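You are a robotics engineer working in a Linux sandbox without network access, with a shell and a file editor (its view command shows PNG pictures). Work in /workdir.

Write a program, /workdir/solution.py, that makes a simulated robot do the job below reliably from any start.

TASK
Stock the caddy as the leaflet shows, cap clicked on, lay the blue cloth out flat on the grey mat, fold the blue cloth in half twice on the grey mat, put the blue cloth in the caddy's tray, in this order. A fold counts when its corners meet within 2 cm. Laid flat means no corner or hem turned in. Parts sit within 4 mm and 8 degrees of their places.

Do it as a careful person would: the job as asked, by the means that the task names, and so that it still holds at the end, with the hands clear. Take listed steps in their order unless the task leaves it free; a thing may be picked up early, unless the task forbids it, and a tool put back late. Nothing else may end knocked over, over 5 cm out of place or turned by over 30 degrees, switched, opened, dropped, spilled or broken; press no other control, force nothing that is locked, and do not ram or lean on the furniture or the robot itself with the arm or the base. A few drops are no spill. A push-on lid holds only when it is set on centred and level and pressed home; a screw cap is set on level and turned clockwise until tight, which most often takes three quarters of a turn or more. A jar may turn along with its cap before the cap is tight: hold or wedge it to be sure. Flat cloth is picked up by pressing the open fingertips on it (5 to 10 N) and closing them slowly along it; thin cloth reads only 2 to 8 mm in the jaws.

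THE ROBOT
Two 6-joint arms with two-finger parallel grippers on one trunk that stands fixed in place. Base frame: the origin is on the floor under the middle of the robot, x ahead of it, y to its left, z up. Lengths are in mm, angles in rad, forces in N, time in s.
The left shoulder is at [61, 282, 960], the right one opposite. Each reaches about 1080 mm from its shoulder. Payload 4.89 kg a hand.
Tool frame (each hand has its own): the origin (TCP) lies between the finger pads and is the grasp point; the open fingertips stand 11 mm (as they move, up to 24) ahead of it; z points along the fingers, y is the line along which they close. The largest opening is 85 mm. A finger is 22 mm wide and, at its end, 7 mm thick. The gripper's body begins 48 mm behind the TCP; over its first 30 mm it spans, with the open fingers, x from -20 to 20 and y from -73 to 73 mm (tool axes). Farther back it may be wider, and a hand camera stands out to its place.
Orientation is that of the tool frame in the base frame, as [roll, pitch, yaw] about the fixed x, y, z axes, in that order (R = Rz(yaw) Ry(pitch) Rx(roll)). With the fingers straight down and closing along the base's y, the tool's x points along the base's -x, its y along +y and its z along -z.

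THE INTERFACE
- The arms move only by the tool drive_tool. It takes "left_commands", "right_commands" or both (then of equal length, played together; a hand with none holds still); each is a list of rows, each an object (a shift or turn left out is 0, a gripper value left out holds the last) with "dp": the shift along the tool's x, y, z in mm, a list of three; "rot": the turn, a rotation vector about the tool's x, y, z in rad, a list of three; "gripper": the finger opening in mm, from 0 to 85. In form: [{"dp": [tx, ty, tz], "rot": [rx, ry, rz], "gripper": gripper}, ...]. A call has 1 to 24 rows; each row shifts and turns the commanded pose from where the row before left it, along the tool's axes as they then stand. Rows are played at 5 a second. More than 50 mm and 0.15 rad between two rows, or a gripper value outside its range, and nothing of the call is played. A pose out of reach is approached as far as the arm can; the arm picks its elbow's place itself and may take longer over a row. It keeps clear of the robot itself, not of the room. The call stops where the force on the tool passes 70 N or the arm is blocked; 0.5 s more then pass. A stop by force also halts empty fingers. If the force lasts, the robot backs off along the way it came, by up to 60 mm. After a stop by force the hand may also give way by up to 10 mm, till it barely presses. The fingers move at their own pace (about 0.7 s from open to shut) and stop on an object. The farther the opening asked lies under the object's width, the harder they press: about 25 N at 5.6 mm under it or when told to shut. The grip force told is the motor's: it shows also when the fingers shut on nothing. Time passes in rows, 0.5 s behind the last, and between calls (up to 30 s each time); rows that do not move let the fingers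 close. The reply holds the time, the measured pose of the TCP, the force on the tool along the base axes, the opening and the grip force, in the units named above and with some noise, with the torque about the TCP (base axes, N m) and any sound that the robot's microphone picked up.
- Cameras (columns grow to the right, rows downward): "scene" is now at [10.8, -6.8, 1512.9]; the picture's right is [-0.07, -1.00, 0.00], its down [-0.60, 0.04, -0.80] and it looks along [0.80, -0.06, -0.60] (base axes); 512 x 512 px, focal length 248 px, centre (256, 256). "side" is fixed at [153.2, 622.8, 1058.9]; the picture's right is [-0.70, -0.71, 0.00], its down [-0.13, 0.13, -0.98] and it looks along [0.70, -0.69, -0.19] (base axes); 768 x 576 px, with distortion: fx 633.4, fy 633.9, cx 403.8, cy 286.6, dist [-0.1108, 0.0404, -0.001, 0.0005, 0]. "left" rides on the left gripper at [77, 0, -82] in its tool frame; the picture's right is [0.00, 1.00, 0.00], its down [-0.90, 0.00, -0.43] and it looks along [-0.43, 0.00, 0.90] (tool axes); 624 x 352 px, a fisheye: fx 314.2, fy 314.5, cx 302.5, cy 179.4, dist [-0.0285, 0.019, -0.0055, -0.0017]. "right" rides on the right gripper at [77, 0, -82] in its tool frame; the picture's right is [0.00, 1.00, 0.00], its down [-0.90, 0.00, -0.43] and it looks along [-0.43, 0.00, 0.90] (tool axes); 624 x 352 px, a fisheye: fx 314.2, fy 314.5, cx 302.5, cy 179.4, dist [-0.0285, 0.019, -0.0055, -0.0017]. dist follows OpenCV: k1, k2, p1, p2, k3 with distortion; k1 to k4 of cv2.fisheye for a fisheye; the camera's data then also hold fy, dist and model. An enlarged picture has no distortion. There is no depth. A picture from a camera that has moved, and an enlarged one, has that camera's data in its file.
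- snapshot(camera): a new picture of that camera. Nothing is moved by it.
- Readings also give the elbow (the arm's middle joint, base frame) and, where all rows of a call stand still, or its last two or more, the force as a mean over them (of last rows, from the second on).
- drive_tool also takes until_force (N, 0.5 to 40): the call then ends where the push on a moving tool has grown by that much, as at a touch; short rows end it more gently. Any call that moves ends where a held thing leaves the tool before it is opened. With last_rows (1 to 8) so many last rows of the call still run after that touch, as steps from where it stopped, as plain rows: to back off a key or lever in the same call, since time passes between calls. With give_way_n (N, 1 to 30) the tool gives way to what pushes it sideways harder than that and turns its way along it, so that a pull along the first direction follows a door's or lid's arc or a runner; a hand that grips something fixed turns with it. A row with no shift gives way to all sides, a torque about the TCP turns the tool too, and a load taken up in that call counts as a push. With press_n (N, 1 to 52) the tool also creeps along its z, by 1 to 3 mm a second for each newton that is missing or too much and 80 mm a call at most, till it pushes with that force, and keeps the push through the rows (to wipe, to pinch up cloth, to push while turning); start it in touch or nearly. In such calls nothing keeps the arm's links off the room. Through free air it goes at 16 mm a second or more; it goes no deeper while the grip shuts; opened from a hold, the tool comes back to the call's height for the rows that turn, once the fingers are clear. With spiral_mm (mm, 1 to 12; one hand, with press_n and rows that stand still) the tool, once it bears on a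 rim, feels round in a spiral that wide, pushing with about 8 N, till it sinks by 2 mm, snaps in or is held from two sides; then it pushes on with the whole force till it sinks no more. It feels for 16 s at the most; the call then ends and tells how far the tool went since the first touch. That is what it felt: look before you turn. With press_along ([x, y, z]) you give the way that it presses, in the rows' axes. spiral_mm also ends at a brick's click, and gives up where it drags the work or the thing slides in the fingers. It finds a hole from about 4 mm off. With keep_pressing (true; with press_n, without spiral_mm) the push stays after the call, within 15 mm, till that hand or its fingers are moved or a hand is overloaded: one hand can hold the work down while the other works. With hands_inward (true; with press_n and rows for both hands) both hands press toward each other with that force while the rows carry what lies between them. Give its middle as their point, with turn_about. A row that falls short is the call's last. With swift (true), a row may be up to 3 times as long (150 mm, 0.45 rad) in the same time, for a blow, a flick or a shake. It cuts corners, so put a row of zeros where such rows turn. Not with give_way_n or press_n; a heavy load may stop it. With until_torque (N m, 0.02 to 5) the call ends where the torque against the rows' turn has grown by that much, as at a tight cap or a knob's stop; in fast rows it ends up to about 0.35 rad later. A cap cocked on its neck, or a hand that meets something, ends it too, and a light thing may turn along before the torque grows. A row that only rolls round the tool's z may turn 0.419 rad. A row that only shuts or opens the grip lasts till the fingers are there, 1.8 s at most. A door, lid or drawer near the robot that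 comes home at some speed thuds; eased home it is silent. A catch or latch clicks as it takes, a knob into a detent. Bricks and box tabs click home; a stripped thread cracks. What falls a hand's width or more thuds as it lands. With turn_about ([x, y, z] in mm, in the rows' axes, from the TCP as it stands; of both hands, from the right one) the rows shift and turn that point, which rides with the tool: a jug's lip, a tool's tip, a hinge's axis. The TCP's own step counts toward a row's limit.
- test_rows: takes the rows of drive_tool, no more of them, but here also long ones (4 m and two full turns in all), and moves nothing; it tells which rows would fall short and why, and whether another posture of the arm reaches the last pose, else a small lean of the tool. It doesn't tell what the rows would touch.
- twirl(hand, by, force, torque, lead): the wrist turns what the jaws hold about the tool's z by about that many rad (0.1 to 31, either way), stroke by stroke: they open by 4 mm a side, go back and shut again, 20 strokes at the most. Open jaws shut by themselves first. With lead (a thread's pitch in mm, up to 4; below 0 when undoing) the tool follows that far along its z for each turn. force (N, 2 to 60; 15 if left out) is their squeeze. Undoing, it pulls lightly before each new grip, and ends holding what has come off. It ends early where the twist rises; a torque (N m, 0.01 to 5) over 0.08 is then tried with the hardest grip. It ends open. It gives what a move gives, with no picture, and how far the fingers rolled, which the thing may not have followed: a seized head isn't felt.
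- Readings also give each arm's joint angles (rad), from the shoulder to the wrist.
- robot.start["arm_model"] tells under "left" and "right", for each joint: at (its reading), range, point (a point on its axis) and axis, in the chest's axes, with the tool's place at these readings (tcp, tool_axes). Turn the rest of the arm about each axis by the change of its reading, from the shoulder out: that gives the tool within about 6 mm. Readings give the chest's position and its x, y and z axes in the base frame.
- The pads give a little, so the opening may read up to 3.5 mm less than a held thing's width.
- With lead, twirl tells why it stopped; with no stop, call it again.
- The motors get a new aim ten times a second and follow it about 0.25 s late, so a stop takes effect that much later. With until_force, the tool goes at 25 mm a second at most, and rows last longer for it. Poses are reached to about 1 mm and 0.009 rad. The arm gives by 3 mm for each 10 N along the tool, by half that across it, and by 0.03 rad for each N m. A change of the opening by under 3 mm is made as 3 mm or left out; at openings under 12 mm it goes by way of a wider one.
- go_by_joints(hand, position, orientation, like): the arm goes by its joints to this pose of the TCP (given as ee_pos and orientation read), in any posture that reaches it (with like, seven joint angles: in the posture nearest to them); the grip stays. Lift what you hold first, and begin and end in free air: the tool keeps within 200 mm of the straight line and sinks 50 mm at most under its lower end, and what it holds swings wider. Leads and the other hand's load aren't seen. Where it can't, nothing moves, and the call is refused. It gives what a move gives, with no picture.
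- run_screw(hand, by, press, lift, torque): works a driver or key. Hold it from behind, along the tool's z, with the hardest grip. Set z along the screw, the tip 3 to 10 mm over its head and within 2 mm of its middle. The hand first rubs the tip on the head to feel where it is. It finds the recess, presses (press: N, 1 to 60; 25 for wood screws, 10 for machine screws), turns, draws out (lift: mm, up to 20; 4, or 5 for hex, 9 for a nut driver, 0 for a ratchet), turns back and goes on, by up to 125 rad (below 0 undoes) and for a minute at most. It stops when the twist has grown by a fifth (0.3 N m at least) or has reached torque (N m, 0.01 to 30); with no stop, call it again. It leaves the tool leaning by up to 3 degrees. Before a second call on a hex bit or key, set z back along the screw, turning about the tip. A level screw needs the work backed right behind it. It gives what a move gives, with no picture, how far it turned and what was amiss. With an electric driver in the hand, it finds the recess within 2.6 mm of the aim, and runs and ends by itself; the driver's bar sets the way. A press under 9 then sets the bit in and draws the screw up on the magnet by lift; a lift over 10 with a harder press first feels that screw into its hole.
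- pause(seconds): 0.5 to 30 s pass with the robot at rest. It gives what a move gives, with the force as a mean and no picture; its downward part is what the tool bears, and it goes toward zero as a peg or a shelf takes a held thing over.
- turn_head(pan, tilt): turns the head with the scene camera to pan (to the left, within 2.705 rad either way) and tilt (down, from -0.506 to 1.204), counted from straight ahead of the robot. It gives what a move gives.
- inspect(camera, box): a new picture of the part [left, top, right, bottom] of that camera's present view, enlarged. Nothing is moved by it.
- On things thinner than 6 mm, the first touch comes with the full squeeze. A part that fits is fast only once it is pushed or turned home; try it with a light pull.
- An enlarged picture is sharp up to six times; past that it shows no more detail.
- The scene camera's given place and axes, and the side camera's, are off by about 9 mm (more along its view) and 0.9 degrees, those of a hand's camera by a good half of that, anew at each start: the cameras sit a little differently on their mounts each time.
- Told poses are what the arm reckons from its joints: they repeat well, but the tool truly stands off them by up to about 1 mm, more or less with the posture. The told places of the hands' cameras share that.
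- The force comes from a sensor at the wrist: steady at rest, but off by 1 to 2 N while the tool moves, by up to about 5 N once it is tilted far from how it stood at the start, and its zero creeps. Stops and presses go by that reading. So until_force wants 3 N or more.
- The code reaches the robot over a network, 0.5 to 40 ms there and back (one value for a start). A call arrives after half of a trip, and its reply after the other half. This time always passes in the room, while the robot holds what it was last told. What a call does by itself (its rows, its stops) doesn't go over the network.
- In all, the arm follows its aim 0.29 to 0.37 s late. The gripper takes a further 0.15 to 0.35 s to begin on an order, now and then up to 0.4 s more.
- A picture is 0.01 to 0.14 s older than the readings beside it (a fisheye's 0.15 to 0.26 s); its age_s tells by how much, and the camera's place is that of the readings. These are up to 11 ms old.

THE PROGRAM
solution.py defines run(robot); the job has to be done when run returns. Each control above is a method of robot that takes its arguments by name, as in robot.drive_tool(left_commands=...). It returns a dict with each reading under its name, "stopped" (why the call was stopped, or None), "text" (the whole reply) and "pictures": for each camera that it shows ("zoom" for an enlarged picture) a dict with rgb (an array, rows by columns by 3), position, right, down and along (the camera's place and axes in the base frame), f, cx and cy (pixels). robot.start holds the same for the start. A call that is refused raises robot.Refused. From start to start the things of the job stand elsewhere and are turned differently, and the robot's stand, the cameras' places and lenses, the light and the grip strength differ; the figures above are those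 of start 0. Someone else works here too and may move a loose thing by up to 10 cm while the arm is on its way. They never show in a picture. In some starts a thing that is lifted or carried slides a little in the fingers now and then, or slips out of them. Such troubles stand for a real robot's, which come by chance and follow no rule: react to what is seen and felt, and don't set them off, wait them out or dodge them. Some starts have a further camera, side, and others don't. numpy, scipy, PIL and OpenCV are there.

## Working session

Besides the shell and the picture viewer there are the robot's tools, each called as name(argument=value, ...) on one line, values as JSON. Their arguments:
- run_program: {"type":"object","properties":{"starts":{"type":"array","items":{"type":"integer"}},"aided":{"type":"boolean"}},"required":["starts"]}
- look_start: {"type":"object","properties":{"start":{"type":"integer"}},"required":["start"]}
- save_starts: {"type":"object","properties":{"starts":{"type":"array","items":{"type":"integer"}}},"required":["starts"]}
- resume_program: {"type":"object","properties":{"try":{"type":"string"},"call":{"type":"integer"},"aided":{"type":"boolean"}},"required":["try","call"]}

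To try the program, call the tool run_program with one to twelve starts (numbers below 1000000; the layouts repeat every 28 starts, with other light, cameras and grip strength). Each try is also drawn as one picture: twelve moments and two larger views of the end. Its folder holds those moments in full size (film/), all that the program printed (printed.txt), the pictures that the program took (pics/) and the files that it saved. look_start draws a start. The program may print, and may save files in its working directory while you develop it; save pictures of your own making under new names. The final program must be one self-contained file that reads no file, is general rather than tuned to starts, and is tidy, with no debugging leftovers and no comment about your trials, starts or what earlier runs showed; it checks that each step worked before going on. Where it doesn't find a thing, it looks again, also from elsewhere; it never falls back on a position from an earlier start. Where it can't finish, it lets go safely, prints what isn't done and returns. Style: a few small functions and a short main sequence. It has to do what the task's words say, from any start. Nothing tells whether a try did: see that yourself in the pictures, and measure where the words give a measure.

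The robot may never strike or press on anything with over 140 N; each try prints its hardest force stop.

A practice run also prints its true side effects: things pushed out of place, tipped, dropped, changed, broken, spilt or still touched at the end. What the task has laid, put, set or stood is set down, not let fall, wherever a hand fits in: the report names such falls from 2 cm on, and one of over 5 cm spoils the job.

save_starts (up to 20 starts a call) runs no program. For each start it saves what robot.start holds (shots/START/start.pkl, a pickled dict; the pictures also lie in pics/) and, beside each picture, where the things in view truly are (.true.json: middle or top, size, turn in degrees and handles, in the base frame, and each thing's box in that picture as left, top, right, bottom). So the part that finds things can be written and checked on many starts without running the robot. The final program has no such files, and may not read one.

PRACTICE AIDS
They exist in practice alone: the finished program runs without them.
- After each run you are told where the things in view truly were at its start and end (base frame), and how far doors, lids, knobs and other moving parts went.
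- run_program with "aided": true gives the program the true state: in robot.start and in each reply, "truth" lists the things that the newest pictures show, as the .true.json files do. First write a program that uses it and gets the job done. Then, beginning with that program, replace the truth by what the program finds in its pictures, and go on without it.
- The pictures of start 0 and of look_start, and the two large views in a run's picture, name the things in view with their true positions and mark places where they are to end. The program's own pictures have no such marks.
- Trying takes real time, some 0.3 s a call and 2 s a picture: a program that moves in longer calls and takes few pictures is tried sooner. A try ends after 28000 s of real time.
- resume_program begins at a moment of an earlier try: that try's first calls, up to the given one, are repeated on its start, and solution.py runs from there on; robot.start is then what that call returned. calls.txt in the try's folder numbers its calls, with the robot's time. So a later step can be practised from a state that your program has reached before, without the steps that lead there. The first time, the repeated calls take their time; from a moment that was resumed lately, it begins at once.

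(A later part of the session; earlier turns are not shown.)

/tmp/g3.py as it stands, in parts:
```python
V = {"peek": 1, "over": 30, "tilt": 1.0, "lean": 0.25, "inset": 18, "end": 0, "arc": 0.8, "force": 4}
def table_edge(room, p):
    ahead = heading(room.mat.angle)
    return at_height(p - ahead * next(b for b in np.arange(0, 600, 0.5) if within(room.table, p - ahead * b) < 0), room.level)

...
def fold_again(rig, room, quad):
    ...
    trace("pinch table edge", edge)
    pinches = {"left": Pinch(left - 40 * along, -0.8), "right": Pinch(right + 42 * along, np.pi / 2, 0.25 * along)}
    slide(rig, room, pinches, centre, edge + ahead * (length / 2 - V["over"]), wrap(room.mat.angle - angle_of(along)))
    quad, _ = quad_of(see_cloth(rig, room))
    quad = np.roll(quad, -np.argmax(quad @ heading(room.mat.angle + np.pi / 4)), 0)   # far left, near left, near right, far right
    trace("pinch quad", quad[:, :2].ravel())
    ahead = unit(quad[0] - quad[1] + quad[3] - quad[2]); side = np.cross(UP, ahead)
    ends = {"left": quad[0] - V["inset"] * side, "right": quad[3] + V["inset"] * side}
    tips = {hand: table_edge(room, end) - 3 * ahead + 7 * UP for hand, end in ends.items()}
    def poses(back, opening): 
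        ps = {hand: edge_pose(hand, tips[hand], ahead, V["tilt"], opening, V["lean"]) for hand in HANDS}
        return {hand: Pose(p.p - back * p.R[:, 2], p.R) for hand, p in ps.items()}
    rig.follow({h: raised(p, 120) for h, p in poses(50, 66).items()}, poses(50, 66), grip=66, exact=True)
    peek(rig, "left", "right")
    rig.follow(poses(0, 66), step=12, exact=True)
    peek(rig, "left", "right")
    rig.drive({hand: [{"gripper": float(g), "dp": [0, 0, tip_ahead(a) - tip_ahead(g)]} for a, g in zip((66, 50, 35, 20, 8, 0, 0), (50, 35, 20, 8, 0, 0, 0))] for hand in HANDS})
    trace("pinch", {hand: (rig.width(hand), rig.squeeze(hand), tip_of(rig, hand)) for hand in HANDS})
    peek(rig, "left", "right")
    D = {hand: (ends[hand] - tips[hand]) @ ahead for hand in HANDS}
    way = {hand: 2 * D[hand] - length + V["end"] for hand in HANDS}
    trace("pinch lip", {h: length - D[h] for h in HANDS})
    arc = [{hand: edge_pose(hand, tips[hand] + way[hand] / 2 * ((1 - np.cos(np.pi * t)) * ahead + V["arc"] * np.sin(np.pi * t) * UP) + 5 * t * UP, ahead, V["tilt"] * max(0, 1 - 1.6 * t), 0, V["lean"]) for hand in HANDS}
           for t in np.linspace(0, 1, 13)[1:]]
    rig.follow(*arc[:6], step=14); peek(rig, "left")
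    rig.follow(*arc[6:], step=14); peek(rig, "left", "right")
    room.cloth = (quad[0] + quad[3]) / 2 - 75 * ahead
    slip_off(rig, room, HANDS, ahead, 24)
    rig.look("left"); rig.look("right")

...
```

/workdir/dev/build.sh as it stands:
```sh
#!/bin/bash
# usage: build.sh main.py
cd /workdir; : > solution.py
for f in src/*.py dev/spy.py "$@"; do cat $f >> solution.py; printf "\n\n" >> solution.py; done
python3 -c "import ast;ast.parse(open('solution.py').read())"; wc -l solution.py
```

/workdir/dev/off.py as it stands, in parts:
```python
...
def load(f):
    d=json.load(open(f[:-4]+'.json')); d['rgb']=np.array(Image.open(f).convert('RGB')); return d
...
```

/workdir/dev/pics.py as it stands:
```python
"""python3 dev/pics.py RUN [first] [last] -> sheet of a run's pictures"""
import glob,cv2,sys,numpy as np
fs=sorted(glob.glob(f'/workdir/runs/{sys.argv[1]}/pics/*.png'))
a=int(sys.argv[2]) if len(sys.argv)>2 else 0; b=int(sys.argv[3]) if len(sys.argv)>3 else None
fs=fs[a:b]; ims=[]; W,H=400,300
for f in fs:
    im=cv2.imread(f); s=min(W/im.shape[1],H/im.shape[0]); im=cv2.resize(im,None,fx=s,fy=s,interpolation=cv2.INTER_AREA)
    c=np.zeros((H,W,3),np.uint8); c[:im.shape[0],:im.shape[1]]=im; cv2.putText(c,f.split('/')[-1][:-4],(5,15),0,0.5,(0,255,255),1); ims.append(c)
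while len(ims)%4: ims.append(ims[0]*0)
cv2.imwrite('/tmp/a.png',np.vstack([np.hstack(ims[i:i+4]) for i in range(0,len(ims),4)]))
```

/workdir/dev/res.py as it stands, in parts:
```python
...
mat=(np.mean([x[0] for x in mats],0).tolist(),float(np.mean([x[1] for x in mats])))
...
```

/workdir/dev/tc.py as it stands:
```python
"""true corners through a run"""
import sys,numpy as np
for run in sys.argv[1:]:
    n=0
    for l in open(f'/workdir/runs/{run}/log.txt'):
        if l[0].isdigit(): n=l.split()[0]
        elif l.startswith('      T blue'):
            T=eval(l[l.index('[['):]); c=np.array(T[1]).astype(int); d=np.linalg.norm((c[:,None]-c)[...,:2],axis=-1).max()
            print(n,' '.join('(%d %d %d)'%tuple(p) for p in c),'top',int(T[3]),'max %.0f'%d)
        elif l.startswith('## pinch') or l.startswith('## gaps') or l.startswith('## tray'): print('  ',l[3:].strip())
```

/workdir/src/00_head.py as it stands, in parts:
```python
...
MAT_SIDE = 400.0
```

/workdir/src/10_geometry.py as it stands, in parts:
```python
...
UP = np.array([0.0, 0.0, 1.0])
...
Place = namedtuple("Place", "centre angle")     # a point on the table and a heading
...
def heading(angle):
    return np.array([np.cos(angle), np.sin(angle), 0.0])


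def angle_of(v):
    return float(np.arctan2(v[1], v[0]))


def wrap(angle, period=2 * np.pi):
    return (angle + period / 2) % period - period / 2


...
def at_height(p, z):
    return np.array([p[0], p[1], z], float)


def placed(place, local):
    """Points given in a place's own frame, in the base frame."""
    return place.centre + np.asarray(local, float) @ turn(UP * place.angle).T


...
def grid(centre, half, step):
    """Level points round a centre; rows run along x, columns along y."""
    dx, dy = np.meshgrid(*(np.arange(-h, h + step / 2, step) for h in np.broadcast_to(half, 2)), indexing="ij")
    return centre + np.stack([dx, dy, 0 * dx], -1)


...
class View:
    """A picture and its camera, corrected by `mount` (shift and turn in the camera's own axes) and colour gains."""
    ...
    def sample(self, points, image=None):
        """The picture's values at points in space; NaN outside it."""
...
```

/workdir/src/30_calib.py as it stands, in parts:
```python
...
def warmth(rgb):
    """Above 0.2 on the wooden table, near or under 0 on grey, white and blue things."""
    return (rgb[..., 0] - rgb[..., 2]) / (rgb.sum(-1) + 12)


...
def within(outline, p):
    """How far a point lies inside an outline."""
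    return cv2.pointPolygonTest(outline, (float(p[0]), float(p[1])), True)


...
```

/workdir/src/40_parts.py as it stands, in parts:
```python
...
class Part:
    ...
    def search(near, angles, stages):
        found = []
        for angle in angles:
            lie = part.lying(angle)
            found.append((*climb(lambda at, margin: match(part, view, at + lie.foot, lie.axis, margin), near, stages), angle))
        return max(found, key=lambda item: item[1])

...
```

resume_program(try="048_start16", call=113, aided=true)

```text
start 16: the program ran to its end; ended at 308 s after 41 calls; force stops 0; side effects: none; picture: runs/061_start16/film.png
truly, at the start (base frame, mm): screen cleaner middle [837.0, 293.0, 786.0], turned -98.0 degrees; dust blower middle [898.0, 281.0, 796.0], turned -104.0 degrees; lens brush middle [944.0, 192.0, 787.0], turned -86.0 degrees; swab tube middle [871.0, 369.0, 781.0], turned -53.0 degrees; sprayer cap middle [862.0, 179.0, 753.0], turned -121.0 degrees; blue cloth middle [756.0, 256.0, 757.0], its own corners [[801.0, 354.0, 741.0], [755.0, 279.0, 741.0], [644.0, 172.0, 741.0], [820.0, 243.0, 741.0]], 21% lying open; grey mat top [825.0, -50.0, 740.0], turned -90.0 degrees; caddy's tray top [775.0, -372.0, 744.0], turned -90.0 degrees; screen care caddy middle [800.0, -372.0, 753.0], turned -90.0 degrees
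truly, at the end (base frame, mm): screen cleaner middle [837.0, 293.0, 786.0], turned -98.0 degrees; dust blower middle [898.0, 281.0, 796.0], turned -104.0 degrees; lens brush middle [944.0, 192.0, 787.0], turned -86.0 degrees; swab tube middle [871.0, 369.0, 781.0], turned -53.0 degrees; sprayer cap middle [862.0, 179.0, 753.0], turned -121.0 degrees; blue cloth middle [700.0, -42.0, 736.0], its own corners [[597.0, 11.0, 673.0], [605.0, 7.0, 678.0], [837.0, 43.0, 741.0], [826.0, 45.0, 745.0]], 42% lying open; grey mat top [825.0, -50.0, 740.0], turned -90.0 degrees; caddy's tray top [775.0, -372.0, 744.0], turned -90.0 degrees; screen care caddy middle [800.0, -372.0, 753.0], turned -90.0 degrees
```

```bash
cd /workdir; python3 dev/tc.py 061_start16; grep '!!' runs/061_start16/log.txt | cut -c1-300; python3 dev/pics.py 061_start16 6
```

```text
   gaps 1.071 [153.62 299.45 155.52 301.96] [1.33 2.46 2.73 4.63]
   pinch table edge [571.81 -34.75 740.86]
8 (663 -191 742) (668 -184 741) (668 112 741) (664 102 745) top 754 max 303
9 (597 10 673) (604 7 678) (837 43 741) (827 45 745) top 755 max 242
10 (597 11 673) (605 7 678) (837 43 741) (826 45 745) top 754 max 242
   pinch quad [ 835.58   48.46  548.71   11.66  561.72 -132.98  855.56  -99.72]
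   pinch {'left': (0.0, 35.0, array([569.8 ,  30.67, 747.77])), 'right': (0.0, 30.7, array([567.32, -81.57, 747.81]))}
   pinch lip {'left': np.float64(35.13900391957583), 'right': np.float64(17.270709583932955)}
   gaps 1.978 [145.21 295.81 149.83 289.3 ] [4.26 8.64 3.65 5.37]
```

View /tmp/a.png

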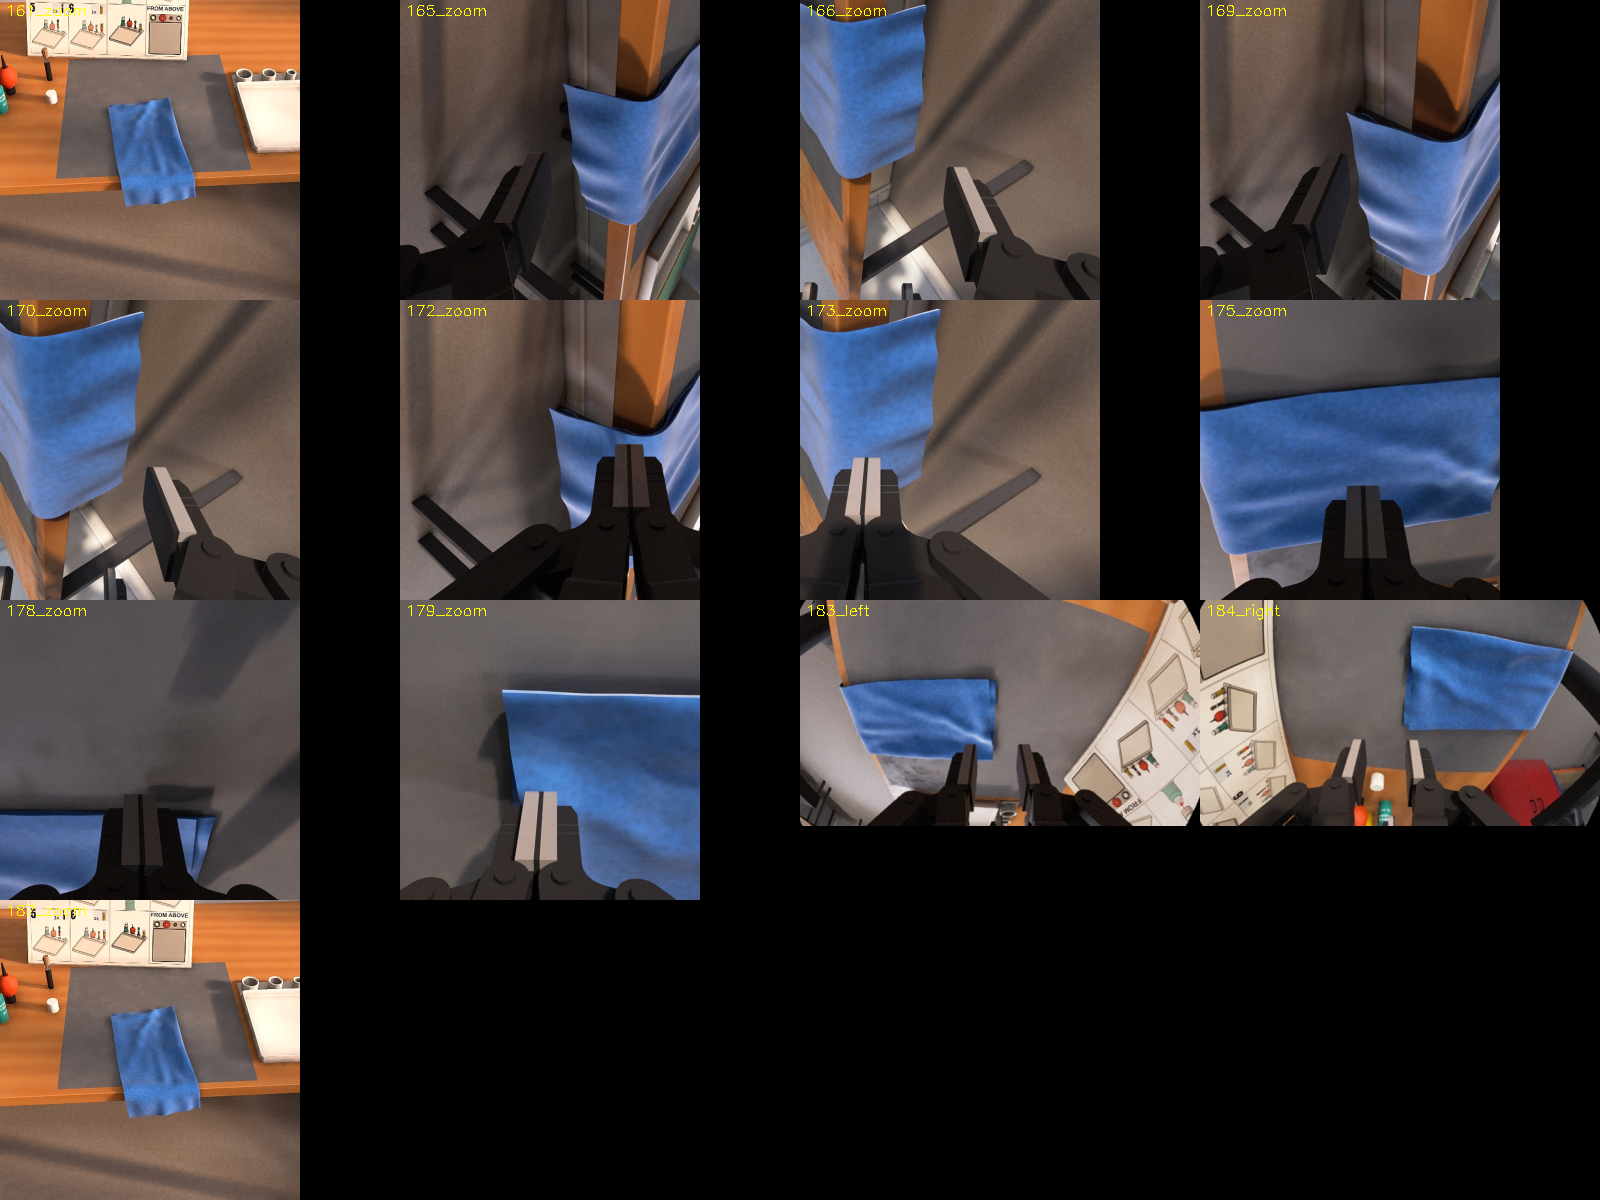

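```bash
cd /workdir; cat src/30_calib.py | sed -n '1,96p'; ls runs/048_start16/pics | head -30; cat dev/base.py | head -40
```

```text
# ---------------------------------------------------------------- the mat, and the cameras' true seats

def warmth(rgb):
    """Above 0.2 on the wooden table, near or under 0 on grey, white and blue things."""
    return (rgb[..., 0] - rgb[..., 2]) / (rgb.sum(-1) + 12)


def find_table(view, level):
    """The outline of the wooden top in the head's picture."""
    points = grid(np.array([900.0, 0.0, level]), (600, 900), 4)
    wood = largest(ndimage.binary_closing(opened(warmth(view.sample(points)) > 0.17, 3), iterations=6))
    return cv2.convexHull(points[wood][:, :2].astype(np.float32)) if wood.sum() > 1000 else None


def within(outline, p):
    """How far a point lies inside an outline."""
    return cv2.pointPolygonTest(outline, (float(p[0]), float(p[1])), True)


def guess_mat(view):
    """The mat in the head's picture: the big dark grey square within the wooden top."""
    level = 750.0
    table = find_table(view, level)
    if table is None:
        return None
    points = grid(np.array([900.0, 0.0, level]), (600, 900), 4)
    rgb = np.nan_to_num(view.sample(points))
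    corners = ((table - points[0, 0, :2]) / 4)[..., ::-1].astype(np.int32)
    on_table = cv2.fillConvexPoly(np.zeros(points.shape[:2], np.uint8), corners, 1) > 0
    dark = rgb[..., 0] < np.median(rgb[on_table & (warmth(rgb) > 0.17), 0])
    grey = largest(opened(on_table & dark & (abs(warmth(rgb)) < 0.14), 11))
    if grey.sum() < 2000:
        return None
    corners = cv2.boxPoints(cv2.minAreaRect(points[grey][:, :2].astype(np.float32)))
    scale = MAT_SIDE / (np.sqrt(grey.sum()) * 4)
    if not 0.75 < scale < 1.35:
        return None
    centre = view.position + (at_height(corners.mean(0), level) - view.position) * scale
    return Place(centre, wrap(angle_of(corners[1] - corners[0]), np.pi / 2))


def white_balance(view, mat):
    """Colour gains that give the mat its true, slightly cool grey."""
    grey = np.nanmedian(view.sample(grid(mat.centre, 130, 10)), (0, 1))
    return grey[1] * np.array([0.97, 1.0, 1.08]) / grey


def mat_edges(view, mat, reach):
    """Points of the mat's edges in one view, as sight lines in the camera's axes, with their sides."""
    sides = np.repeat(np.arange(4), 38)
    out = np.array([heading(mat.angle + k * np.pi / 2) for k in sides])
    along = np.tile(np.linspace(-0.46, 0.46, 38) * MAT_SIDE, 4)
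    points = mat.centre + out * MAT_SIDE / 2 + np.cross(UP, out) * along[:, None]
    steps = np.arange(-reach - 6, reach + 6.1, 0.5)
    rgb = view.sample(points[:, None] + out[:, None] * steps[:, None])
    rays, found = [], []
    for k in np.flatnonzero(np.isfinite(rgb).all((1, 2))):
        red = rgb[k, :, 0] - rgb[k, :, 2]
        i = 12 + np.argmax(ndimage.gaussian_filter1d(red, 3, order=1)[12:-12])
        inner, outer = rgb[k, i - 12:i - 7].mean(0), rgb[k, i + 8:i + 13].mean(0)
        if abs(warmth(inner)) < 0.14 and warmth(outer) - warmth(inner) > 0.15 and inner.sum() > 0.3 * outer.sum():
            low, high = inner[0] - inner[2], outer[0] - outer[2]
            edge = steps[i] - 0.5 * np.sum((red[i - 8:i + 9] - low) / (high - low) - 0.5)
            rays.append(unit(points[k] + out[k] * edge - view.position) @ view.axes)
            found.append(sides[k])
    return np.reshape(rays, (-1, 3)), np.array(found, int)


def calibrate(views, mat, mat_doubt, mount_doubt):
    """Fits one camera's seat and the mat's place to its edges in several views.
    Returns the mount, the mat and the number of edge points that fit."""
    prior = np.r_[np.zeros(6), mat.centre, mat.angle, 0.0]
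    doubt = np.r_[np.repeat(mount_doubt, 3), mat_doubt, 0.3]

    def misfit(x, edges):
        errors = [3 * (x - prior) / doubt]
        for view, (rays, sides) in zip(views, edges):
            view.seat(x[:6])
            points = view.onto(view.position + rays @ view.axes.T, x[8])
            out = np.array([heading(x[9] + k * np.pi / 2) for k in range(4)])[sides]
            gap = np.sum((points - x[6:9]) * out, -1) - MAT_SIDE / 2
            errors.append((gap / view.pixel_size(points) - x[10]) / 0.5)
        return errors

    def robust(x, edges):
        first, *rest = misfit(x, edges)
        rest = np.concatenate(rest)
        return np.r_[first, np.sign(rest) * np.sqrt(softness ** 2 * np.log1p((rest / softness) ** 2))]

    x = prior.copy()
    for reach, softness in ((40, 12.0), (12, 4.0), (4, 1.5)):
        for view in views:
            view.seat(x[:6])
        edges = [mat_edges(view, Place(x[6:9], x[9]), reach) for view in views]
        x = least_squares(robust, x, x_scale=doubt, args=(edges,)).x
    return x[:6], Place(x[6:9], x[9]), int(np.sum(abs(np.concatenate(misfit(x, edges)[1:])) < 3))
000_left.json
000_left.png
000_right.json
000_right.png
000_scene.json
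000_scene.png
000_side.json
000_side.png
004_scene.json
004_scene.png
005_zoom.json
005_zoom.png
014_right.json
014_right.png
018_right.json
018_right.png
023_right.json
023_right.png
027_right.json
027_right.png
031_right.json
031_right.png
036_left.json
036_left.png
040_left.json
040_left.png
045_left.json
045_left.png
049_left.json
049_left.png
import numpy as np, cv2, pickle, time
from scipy.spatial.transform import Rotation as Rot

def down(yaw=0.0, lean=0.0):
    """Tool pointing down; yaw 0 closes along y; lean tips the fingers forward (about the closing axis)."""
    R0 = np.array([[-1., 0, 0], [0, 1, 0], [0, 0, -1]])
    return Rot.from_euler('z', yaw).as_matrix() @ R0 @ Rot.from_euler('y', lean).as_matrix()

class Bot:
    def __init__(s, robot):
        s.r = robot; s.last = robot.start; s.n = 0
        s.cmd = {h: s.pose(h) for h in ('left', 'right')}
    def pose(s, h):
        return np.array(s.last[h + '_ee_pos'], float), Rot.from_euler('xyz', s.last[h + '_orientation']).as_matrix()
    def rows(s, h, p, R, n):
        p0, R0 = s.pose(h)
        rv = Rot.from_matrix(R0.T @ R).as_rotvec() / n
        out = []; Rk = R0
        for k in range(n):
            out.append({'dp': (Rk.T @ (p - p0) / n).tolist(), 'rot': rv.tolist()})
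            Rk = Rk @ Rot.from_rotvec(rv).as_matrix()
        return out
    def move(s, step=45, grip=None, **kw):
        tg = {h: kw.pop(h) for h in ('left', 'right') if h in kw}
        n = 1
        for h, (p, R) in tg.items():
            p0, R0 = s.pose(h)
            n = max(n, int(np.ceil(np.linalg.norm(np.array(p) - p0) / step)), int(np.ceil(Rot.from_matrix(R0.T @ R).magnitude() / 0.14)))
        rows = {h + '_commands': s.rows(h, np.array(p, float), R, n) for h, (p, R) in tg.items()}
        if grip is not None:
            for v in rows.values(): v[0]['gripper'] = grip
        for i in range(0, n, 24):
            s.last = s.r.drive_tool(**{k: v[i:i + 24] for k, v in rows.items()}, **kw)
            if s.last['stopped']: print('stopped', s.last['stopped']); break
        return s.last

def project(p, P):
    v = np.asarray(P, float) - p['position']
    x, y, z = v @ p['right'], v @ p['down'], v @ p['along']
    if p.get('model') == 'fisheye':
```

```bash
cd /workdir; python3 - <<'E'
import re
s=open('/tmp/g3.py').read()
s=s.replace('''    ahead = heading(room.mat.angle)
    return at_height(p - ahead * next(b for b in np.arange(0, 600, 0.5) if within(room.table, p - ahead * b) < 0), room.level)''','''    ahead = heading(room.mat.angle)
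    return at_height(p - ahead * (225 + (p - room.mat.centre) @ ahead), room.level)''')
open('/tmp/g3.py','w').write(s)
E
python3 dev/res.py 048_start16 /tmp/g3.py
```

```text
1751 solution.py
```

resume_program(try="048_start16", call=113, aided=true)

```text
start 16: the program ran to its end; ended at 309 s after 42 calls; force stops 0; side effects: none; picture: runs/062_start16/film.png
truly, at the start (base frame, mm): screen cleaner middle [837.0, 293.0, 786.0], turned -98.0 degrees; dust blower middle [898.0, 281.0, 796.0], turned -104.0 degrees; lens brush middle [944.0, 192.0, 787.0], turned -86.0 degrees; swab tube middle [871.0, 369.0, 781.0], turned -53.0 degrees; sprayer cap middle [862.0, 179.0, 753.0], turned -121.0 degrees; blue cloth middle [756.0, 256.0, 757.0], its own corners [[801.0, 354.0, 741.0], [755.0, 279.0, 741.0], [644.0, 172.0, 741.0], [820.0, 243.0, 741.0]], 21% lying open; grey mat top [825.0, -50.0, 740.0], turned -90.0 degrees; caddy's tray top [775.0, -372.0, 744.0], turned -90.0 degrees; screen care caddy middle [800.0, -372.0, 753.0], turned -90.0 degrees
truly, at the end (base frame, mm): screen cleaner middle [837.0, 293.0, 786.0], turned -98.0 degrees; dust blower middle [898.0, 281.0, 796.0], turned -104.0 degrees; lens brush middle [944.0, 192.0, 787.0], turned -86.0 degrees; swab tube middle [871.0, 369.0, 781.0], turned -53.0 degrees; sprayer cap middle [862.0, 179.0, 753.0], turned -121.0 degrees; blue cloth middle [722.0, -29.0, 740.0], its own corners [[592.0, 42.0, 708.0], [602.0, 36.0, 709.0], [872.0, 40.0, 741.0], [862.0, 44.0, 745.0]], 48% lying open; grey mat top [825.0, -50.0, 740.0], turned -90.0 degrees; caddy's tray top [775.0, -372.0, 744.0], turned -90.0 degrees; screen care caddy middle [800.0, -372.0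, 753.0], turned -90.0 degrees
```

```bash
cd /workdir; python3 dev/tc.py 062_start16; grep '!!' runs/062_start16/log.txt | cut -c1-300; python3 dev/pics.py 062_start16 6
```

```text
   gaps 1.071 [153.97 299.46 155.41 302.04] [1.06 2.19 2.77 4.75]
   pinch table edge [600.81 -34.78 740.86]
9 (663 -191 742) (668 -184 741) (668 112 741) (664 102 745) top 754 max 303
10 (590 41 708) (598 35 710) (871 41 741) (862 44 745) top 753 max 281
11 (591 42 708) (601 36 709) (872 40 741) (862 44 745) top 753 max 281
12 (592 42 708) (602 36 709) (872 40 741) (862 44 745) top 753 max 280
   pinch quad [ 872.02   44.84  567.84   41.69  569.59 -105.9   876.13 -102.55]
   pinch {'left': (0.0, 34.8, array([597.83,  26.42, 747.36])), 'right': (0.0, 34.0, array([597.53, -84.19, 747.56]))}
   pinch lip {'left': np.float64(26.43026760342343), 'right': np.float64(22.590224881962058)}
29 (592 42 708) (602 36 709) (872 40 741) (862 44 745) top 752 max 280
   gaps 2.065 [147.36 306.55 148.11 303.97] [2.71 4.78 6.62 5.4 ]
```

View /tmp/a.png

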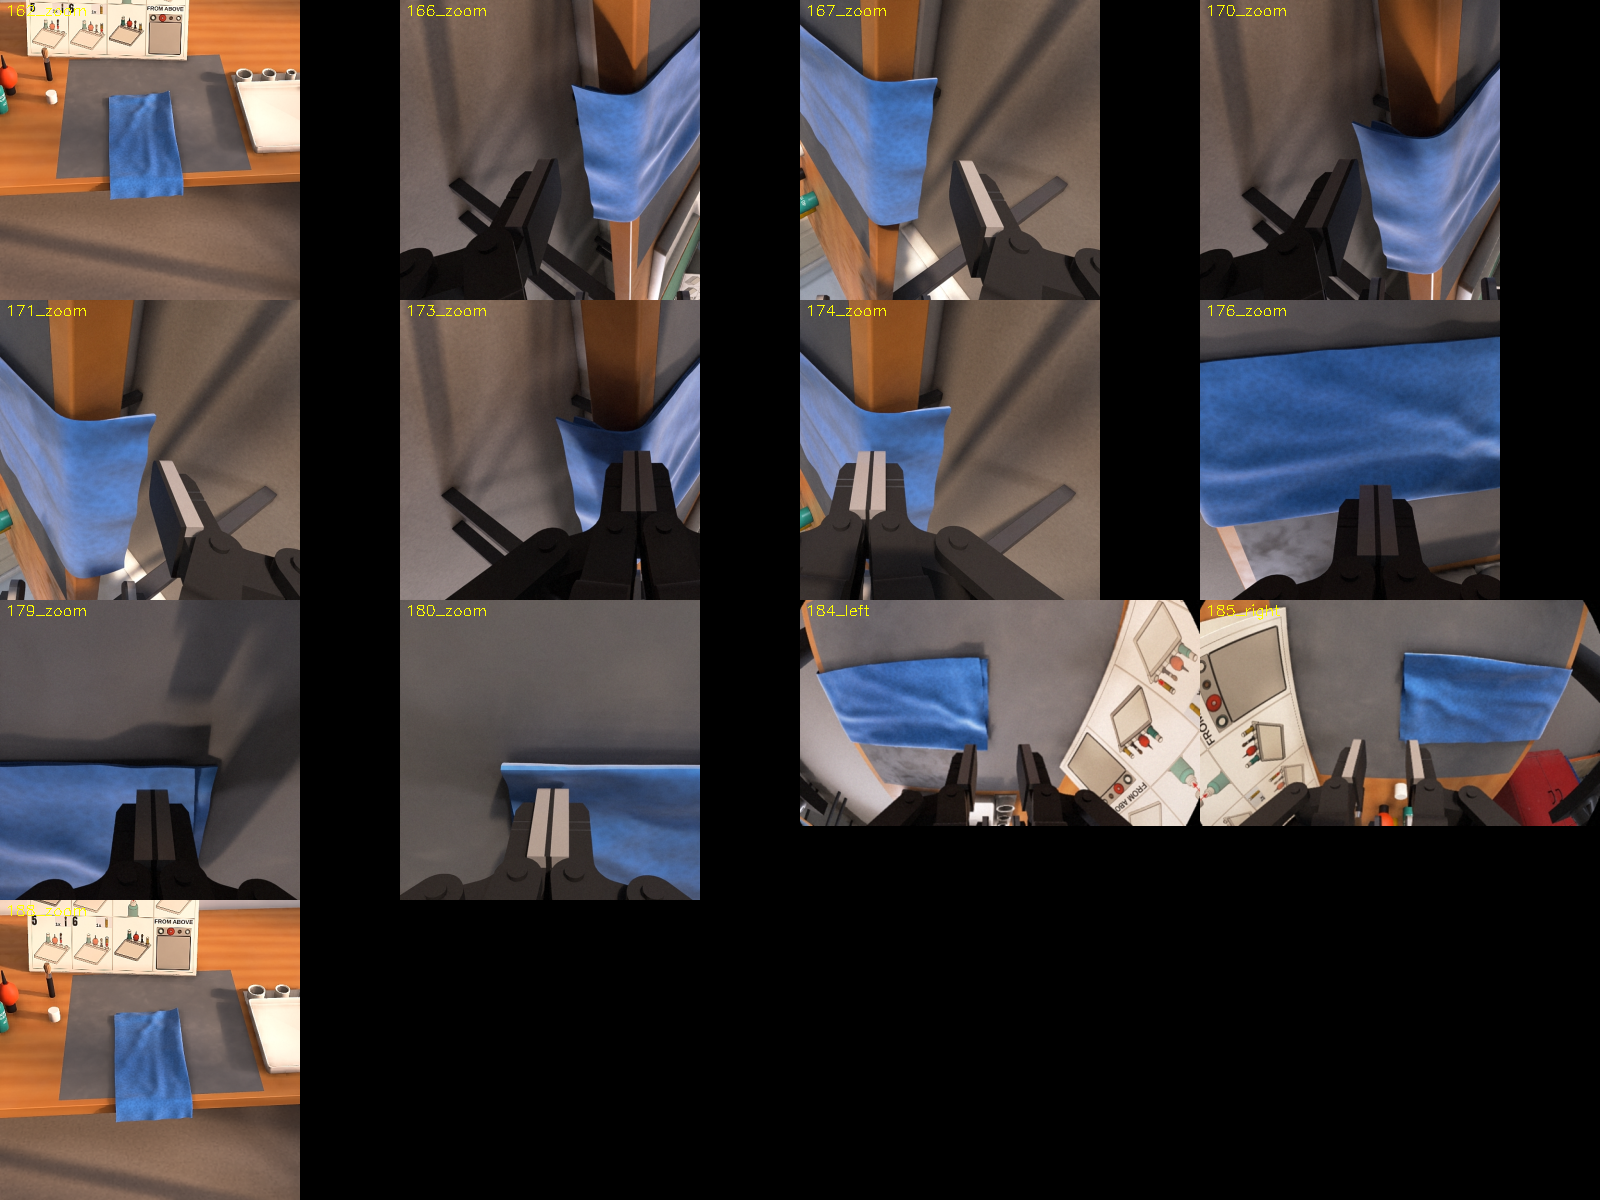

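```bash
cd /workdir; python3 - <<'E'
s=open('/tmp/g3.py').read()
s=s.replace('"over": 30, "tilt": 1.0','"over": 17, "tilt": 1.4')
s=s.replace('- 3 * ahead + 7 * UP','- 3 * ahead + 3 * UP')
s=s.replace('poses(50, 66)','poses(40, 56)').replace('poses(0, 66)','poses(0, 56)').replace('grip=66','grip=56').replace('(66, 50, 35, 20, 8, 0, 0), (50, 35, 20, 8, 0, 0, 0)','(56, 44, 32, 20, 8, 0, 0), (44, 32, 20, 8, 0, 0, 0)')
s=s.replace('+ 5 * t * UP','+ 9 * t * UP').replace('HANDS, ahead, 24)','HANDS, ahead, 15)')
open('/tmp/g3.py','w').write(s)
E
python3 dev/res.py 048_start16 /tmp/g3.py
```

```text
1751 solution.py
```

resume_program(try="048_start16", call=113, aided=true)

```text
start 16: the program ran to its end; ended at 315 s after 42 calls; force stops 0; side effects: none; picture: runs/063_start16/film.png
truly, at the start (base frame, mm): screen cleaner middle [837.0, 293.0, 786.0], turned -98.0 degrees; dust blower middle [898.0, 281.0, 796.0], turned -104.0 degrees; lens brush middle [944.0, 192.0, 787.0], turned -86.0 degrees; swab tube middle [871.0, 369.0, 781.0], turned -53.0 degrees; sprayer cap middle [862.0, 179.0, 753.0], turned -121.0 degrees; blue cloth middle [756.0, 256.0, 757.0], its own corners [[801.0, 354.0, 741.0], [755.0, 279.0, 741.0], [644.0, 172.0, 741.0], [820.0, 243.0, 741.0]], 21% lying open; grey mat top [825.0, -50.0, 740.0], turned -90.0 degrees; caddy's tray top [775.0, -372.0, 744.0], turned -90.0 degrees; screen care caddy middle [800.0, -372.0, 753.0], turned -90.0 degrees
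truly, at the end (base frame, mm): screen cleaner middle [837.0, 293.0, 786.0], turned -98.0 degrees; dust blower middle [898.0, 281.0, 796.0], turned -104.0 degrees; lens brush middle [944.0, 192.0, 787.0], turned -86.0 degrees; swab tube middle [871.0, 369.0, 781.0], turned -53.0 degrees; sprayer cap middle [862.0, 179.0, 753.0], turned -121.0 degrees; blue cloth middle [820.0, -28.0, 744.0], its own corners [[901.0, 44.0, 741.0], [890.0, 38.0, 749.0], [884.0, 41.0, 741.0], [875.0, 44.0, 742.0]], 27% lying open; grey mat top [825.0, -50.0, 740.0], turned -90.0 degrees; caddy's tray top [775.0, -372.0, 744.0], turned -90.0 degrees; screen care caddy middle [800.0, -372.0, 753.0], turned -90.0 degrees
```

```bash
cd /workdir; python3 dev/tc.py 063_start16; grep '!!' runs/063_start16/log.txt | cut -c1-300; python3 dev/pics.py 063_start16 6
```

```text
   gaps 1.071 [153.62 299.45 155.52 301.96] [1.33 2.46 2.73 4.63]
   pinch table edge [600.81 -34.78 740.86]
9 (663 -191 742) (668 -183 741) (668 112 741) (664 102 745) top 754 max 303
10 (585 41 730) (592 35 729) (884 40 741) (875 43 745) top 753 max 299
11 (589 42 726) (594 36 728) (884 40 741) (875 43 745) top 753 max 295
   pinch quad [ 884.84   44.74  578.17   41.88  581.32 -105.74  889.02 -102.91]
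24 (585 42 746) (596 36 744) (885 40 741) (875 43 745) top 754 max 300
   pinch {'left': (2.4, 26.9, array([597.96,  26.55, 743.36])), 'right': (1.9, 43.5, array([597.25, -84.71, 743.98]))}
   pinch lip {'left': np.float64(13.583567506880968), 'right': np.float64(9.629524536805036)}
27 (731 44 870) (733 39 861) (885 40 741) (875 43 745) top 870 max 154
29 (871 44 765) (871 38 756) (883 41 741) (874 43 742) top 765 max 12
31 (871 44 765) (871 38 756) (883 41 741) (874 43 742) top 766 max 12
32 (901 44 741) (890 38 749) (884 41 741) (875 44 742) top 761 max 26
   gaps 1.060 [150.66 157.16 150.02 150.68] [4.93 4.4  2.78 4.26]
17 281.4 drive left=3 right=3 l[540.9, 41.5, 753.7] F[2.9, -5.0, 5.7] w56.0 g0.1 r[543.2, -98.7, 754.3] F[0.8, -1.5, -0.2] w56.3 g0.0 !!  |  {'right hand out of reach, approached as far as the arm can': 'row 1 (row 1: joint 4 at its end (1 is at the shoulder); short by 5.0 mm and 0.017 rad)'}
```

View /tmp/a.png

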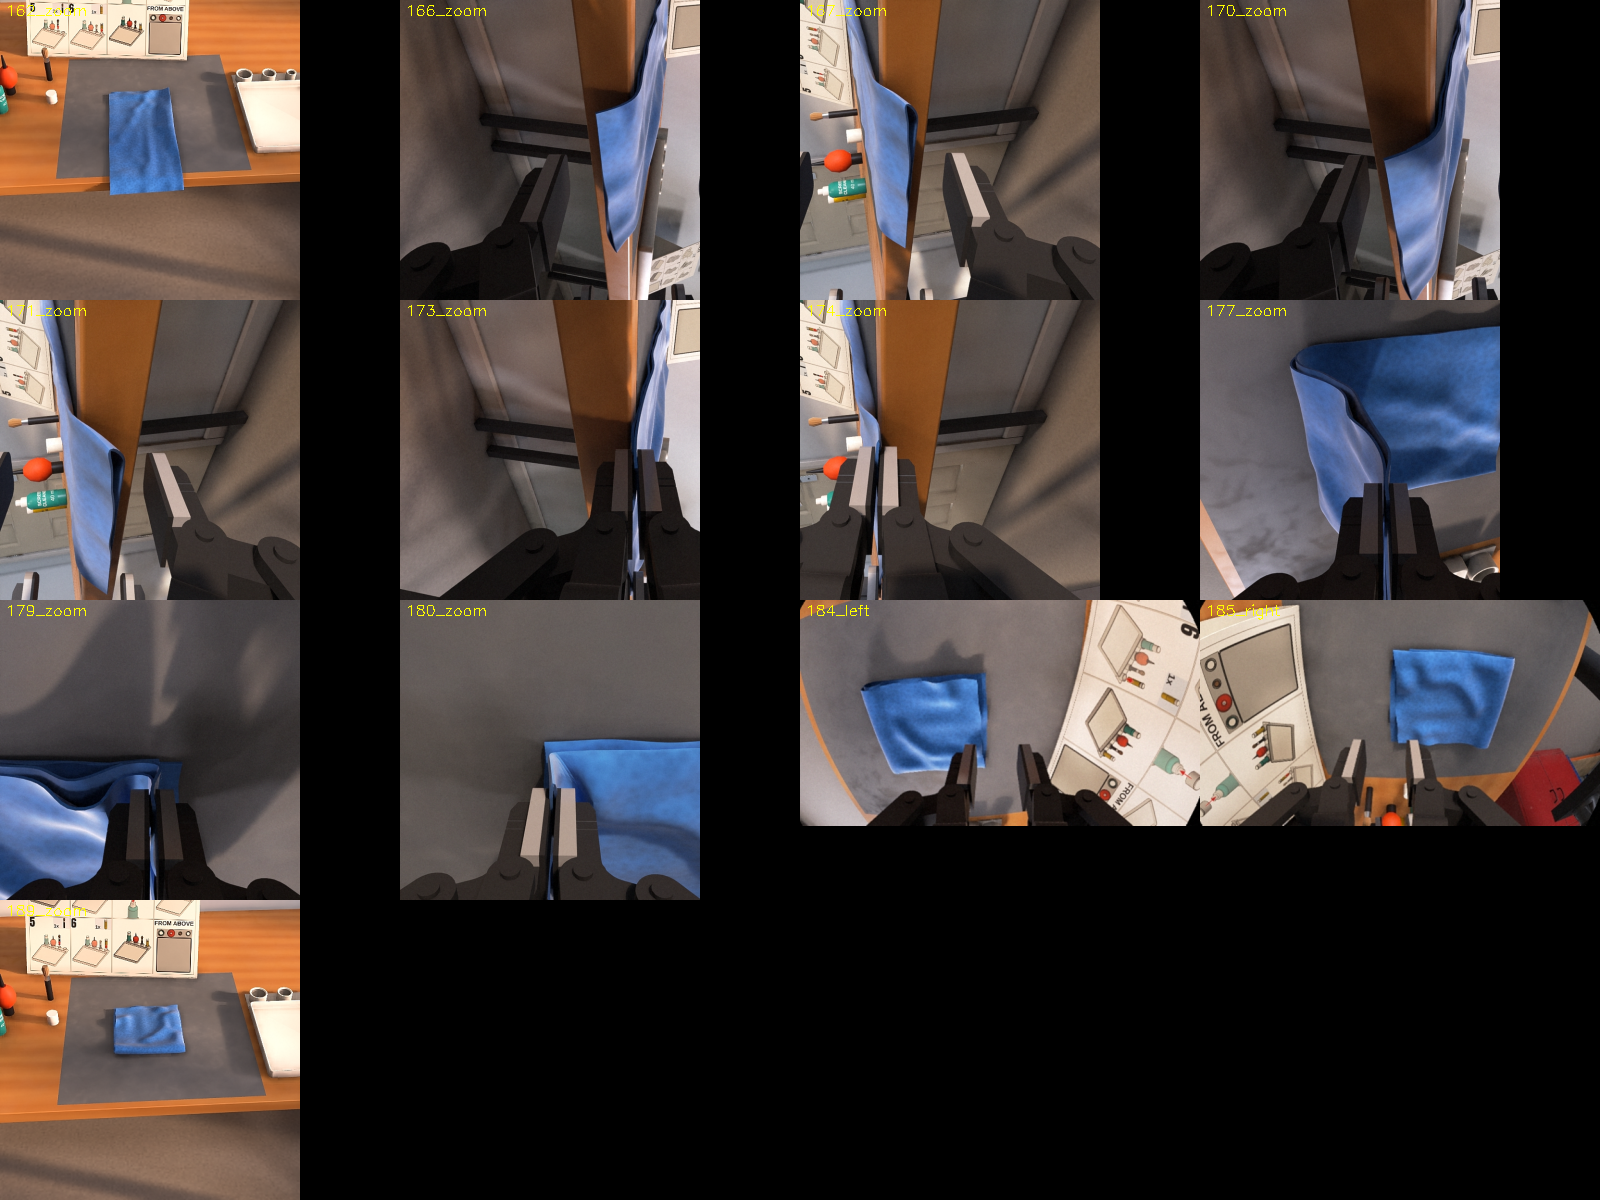

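```bash
cd /workdir; cat >> src/30_calib.py <<'E'


def find_edge(views, mat):
    """The table's edge before the mat, from views that look down past it; its heading points into the table."""
    along, back = np.arange(-180, 181, 10.0), MAT_SIDE / 2 + np.arange(5, 120, 0.5)
    points = placed(mat, np.stack(np.broadcast_arrays(-back, along[:, None], 0.0), -1))
    found = []
    for view in views:
        for line, rgb in zip(points, view.sample(points)):
            wood = ndimage.gaussian_filter1d(rgb[:, 0] - rgb[:, 2], 2)
            beyond = wood < (wood[:8].mean() + np.nanmin([*wood, np.inf])) / 2
            if beyond.any() and warmth(rgb[:8].mean(0)) > 0.17 and view.position[0] > line[np.argmax(beyond), 0]:
                found.append(line[np.argmax(beyond), :2])
    if len(found) < 20:
        return None
    line = cv2.fitLine(np.float32(found), cv2.DIST_L1, 0, 0.01, 0.01)[:, 0]
    return Place(at_height(line[2:], mat.centre[2]), wrap(angle_of(line) + np.pi / 2, np.pi))
E
cat > dev/edge.py <<'E'
import sys,glob,re,json,cv2
import numpy as np
src=''.join(open(f).read()+'\n' for f in sorted(glob.glob('/workdir/src/*.py')))
exec(src); trace=lambda *a:None
for run in sorted(sum((glob.glob('/workdir/runs/'+p+'_*') for p in sys.argv[1:]),[])):
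    L=open(run+'/log.txt').read().split('\n')
    try:
        tab=next(l for l in L if l.startswith('## table')); g=eval(next(l for l in L if l.startswith('## gains'))[9:])
    except StopIteration: continue
    m=dict(zip(('scene','left','right'),[np.array(eval(x)) for x in re.findall(r'\[[^\]]*,[^\]]*\]',tab)][:3]))
    mats=[re.search(r'\(\[([^\]]*)\], ([-\d.]+)\)',l) for l in L if l.startswith('## calib')]
    mat=Place(np.mean([[float(x) for x in a[1].split()] for a in mats],0),np.mean([float(a[2]) for a in mats]))
    views=[]
    for h in ('right','left'):
        for f in sorted(glob.glob(run+f'/pics/*_{h}.png'))[1:2]:
            d=json.load(open(f[:-4]+'.json')); d['rgb']=cv2.imread(f)[...,::-1]; views.append(View(d,m[h],np.array(g[h])))
    out=[find_edge(v,mat) for v in (views,views[:1],views[1:])]
    print(run[-12:],[e and (round(e.centre[0]+(e.centre[1]+50)*e.angle,1),round(e.angle,4)) for e in out], mat.centre.round(1), round(mat.angle,4))
E
python3 dev/edge.py 048 047 028 2>&1 | sed 's/np.float64//g' | tail -40
```

```text
s/028_start0 [((612.7), -0.0026), None, ((612.7), -0.0033)] [825.5 -50.7 739.9] -0.0005
s/028_start1 [((611.6), -0.014), ((611.0), -0.0135), None] [823.6 -51.1 740.3] -0.0005
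/028_start12 [((610.5), -0.002), ((610.5), -0.002), ((610.2), -0.0048)] [825.  -51.6 740.7] -0.002
/028_start16 [((613.0), -0.0032), None, None] [825.7 -49.9 740.9] -0.0015
s/028_start2 [((609.5), -0.002), ((609.8), -0.0001), ((609.2), -0.0003)] [825.  -50.4 740.1] -0.002
/028_start22 [((611.8), 0.0025), None, None] [824.6 -49.3 740.2] 0.001
s/028_start3 [None, None, None] [824.4 -50.9 740. ] -0.001
s/028_start4 [((609.2), 0.0025), ((608.7), 0.0), ((609.7), 0.0)] [824.2 -49.2 740.7] 0.0
s/028_start5 [((608.3), -0.0009), ((608.3), -0.001), ((608.8), -0.001)] [823.8 -50.6 739.6] -0.001
s/028_start6 [None, None, None] [825.4 -49.6 740.4] -0.001
s/028_start7 [((613.8), -0.0048), None, None] [825.4 -50.8 739.8] 0.0
s/028_start9 [None, None, None] [824.4 -50.3 740.4] 0.0
s/047_start1 [((610.7), -0.0077), ((610.4), -0.0074), None] [823.6 -51.  740.3] 0.0
/047_start10 [((612.2), -0.0005), ((613.0), 0.0078), ((612.0), -0.0088)] [825.7 -50.1 741.1] -0.0005
/047_start12 [((610.6), -0.0015), ((610.9), -0.0034), ((609.6), -0.0015)] [825.1 -51.5 740.9] -0.0015
/047_start13 [((610.8), 0.006), ((610.6), 0.0075), None] [824.2 -50.2 740.7] -0.0005
/047_start15 [((611.5), 0.0021), None, None] [824.5 -49.9 740. ] -0.0015
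/047_start16 [((613.4), -0.0058), None, None] [825.6 -50.  740.9] -0.001
/047_start17 [((611.0), 0.0029), None, ((610.7), 0.0)] [824.2 -50.4 740. ] 0.0
/047_start21 [((610.4), -0.0004), ((609.9), -0.0005), ((610.4), -0.0005)] [824.9 -49.7 740.8] -0.0005
/047_start23 [((610.9), -0.0005), ((612.2), -0.0028), ((610.6), 0.0032)] [824.9 -50.1 740.2] -0.0005
/047_start24 [None, None, None] [825.1 -50.7 740. ] 0.0
s/047_start5 [((608.5), 0.0014), ((608.3), 0.0), ((608.8), 0.0)] [823.8 -50.5 739. ] 0.0
s/047_start8 [((611.8), -0.0071), ((611.2), -0.0109), ((611.7), -0.0056)] [824.8 -49.9 740.2] 0.0
s/048_start1 [((611.2), -0.0106), ((611.0), -0.0121), None] [823.5 -51.1 740.5] -0.001
/048_start10 [((612.4), -0.0034), ((612.7), -0.0005), ((611.9), -0.0088)] [825.7 -50.1 740.8] -0.0005
/048_start12 [((610.5), -0.0015), ((610.9), -0.0033), ((610.0), -0.0071)] [825.  -51.4 740.9] -0.0015
/048_start13 [((611.3), 0.0062), ((610.9), 0.0088), None] [824.2 -50.2 740.3] -0.0005
/048_start15 [((611.5), -0.0039), None, None] [824.5 -49.9 740.2] -0.0005
/048_start16 [((613.3), -0.0042), None, None] [825.8 -50.  740.9] -0.001
/048_start17 [((611.0), 0.0024), None, ((610.8), -0.0005)] [824.2 -50.4 739.8] -0.0005
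/048_start21 [((610.2), -0.001), ((609.7), -0.001), ((610.2), -0.001)] [824.7 -49.8 740.8] -0.001
/048_start23 [((611.2), 0.0009), ((612.1), -0.0043), ((610.8), 0.0035)] [824.9 -50.  740.3] -0.0015
/048_start24 [None, None, None] [825.  -50.8 740.1] -0.0005
s/048_start5 [((608.3), 0.0), ((608.3), 0.0), ((608.8), -0.0)] [823.8 -50.5 739. ] 0.0
s/048_start8 [((611.7), -0.005), ((611.3), -0.008), ((611.7), -0.0045)] [824.9 -50.  740.2] 0.0
```

```bash
cd /workdir; cat > /tmp/e2.py <<'E'
s=open('/workdir/dev/edge.py').read()
s=s[:s.index('    out=[find')]+'''    for v in views[:1]:
        P=grid(np.array([610.,-50,mat.centre[2]]),(40,150),0.5); im=np.nan_to_num(v.sample(P))[::-1,::-1,::-1].clip(0,255).astype(np.uint8).copy()
        for x in (600,610,625): cv2.line(im,(0,int((650-x)*2)),(30,int((650-x)*2)),(0,255,0),1)
        cv2.putText(im,run[-10:]+' cam x %d'%v.position[0],(40,15),0,0.5,(0,255,255),1); ims.append(im)
while len(ims)%2: ims.append(ims[0]*0)
cv2.imwrite('/tmp/a.png',np.vstack([np.hstack(ims[i:i+2]) for i in range(0,len(ims),2)]))
'''
ims=[]; exec(s)
E
python3 /tmp/e2.py 048
```

```text
(no output)
```

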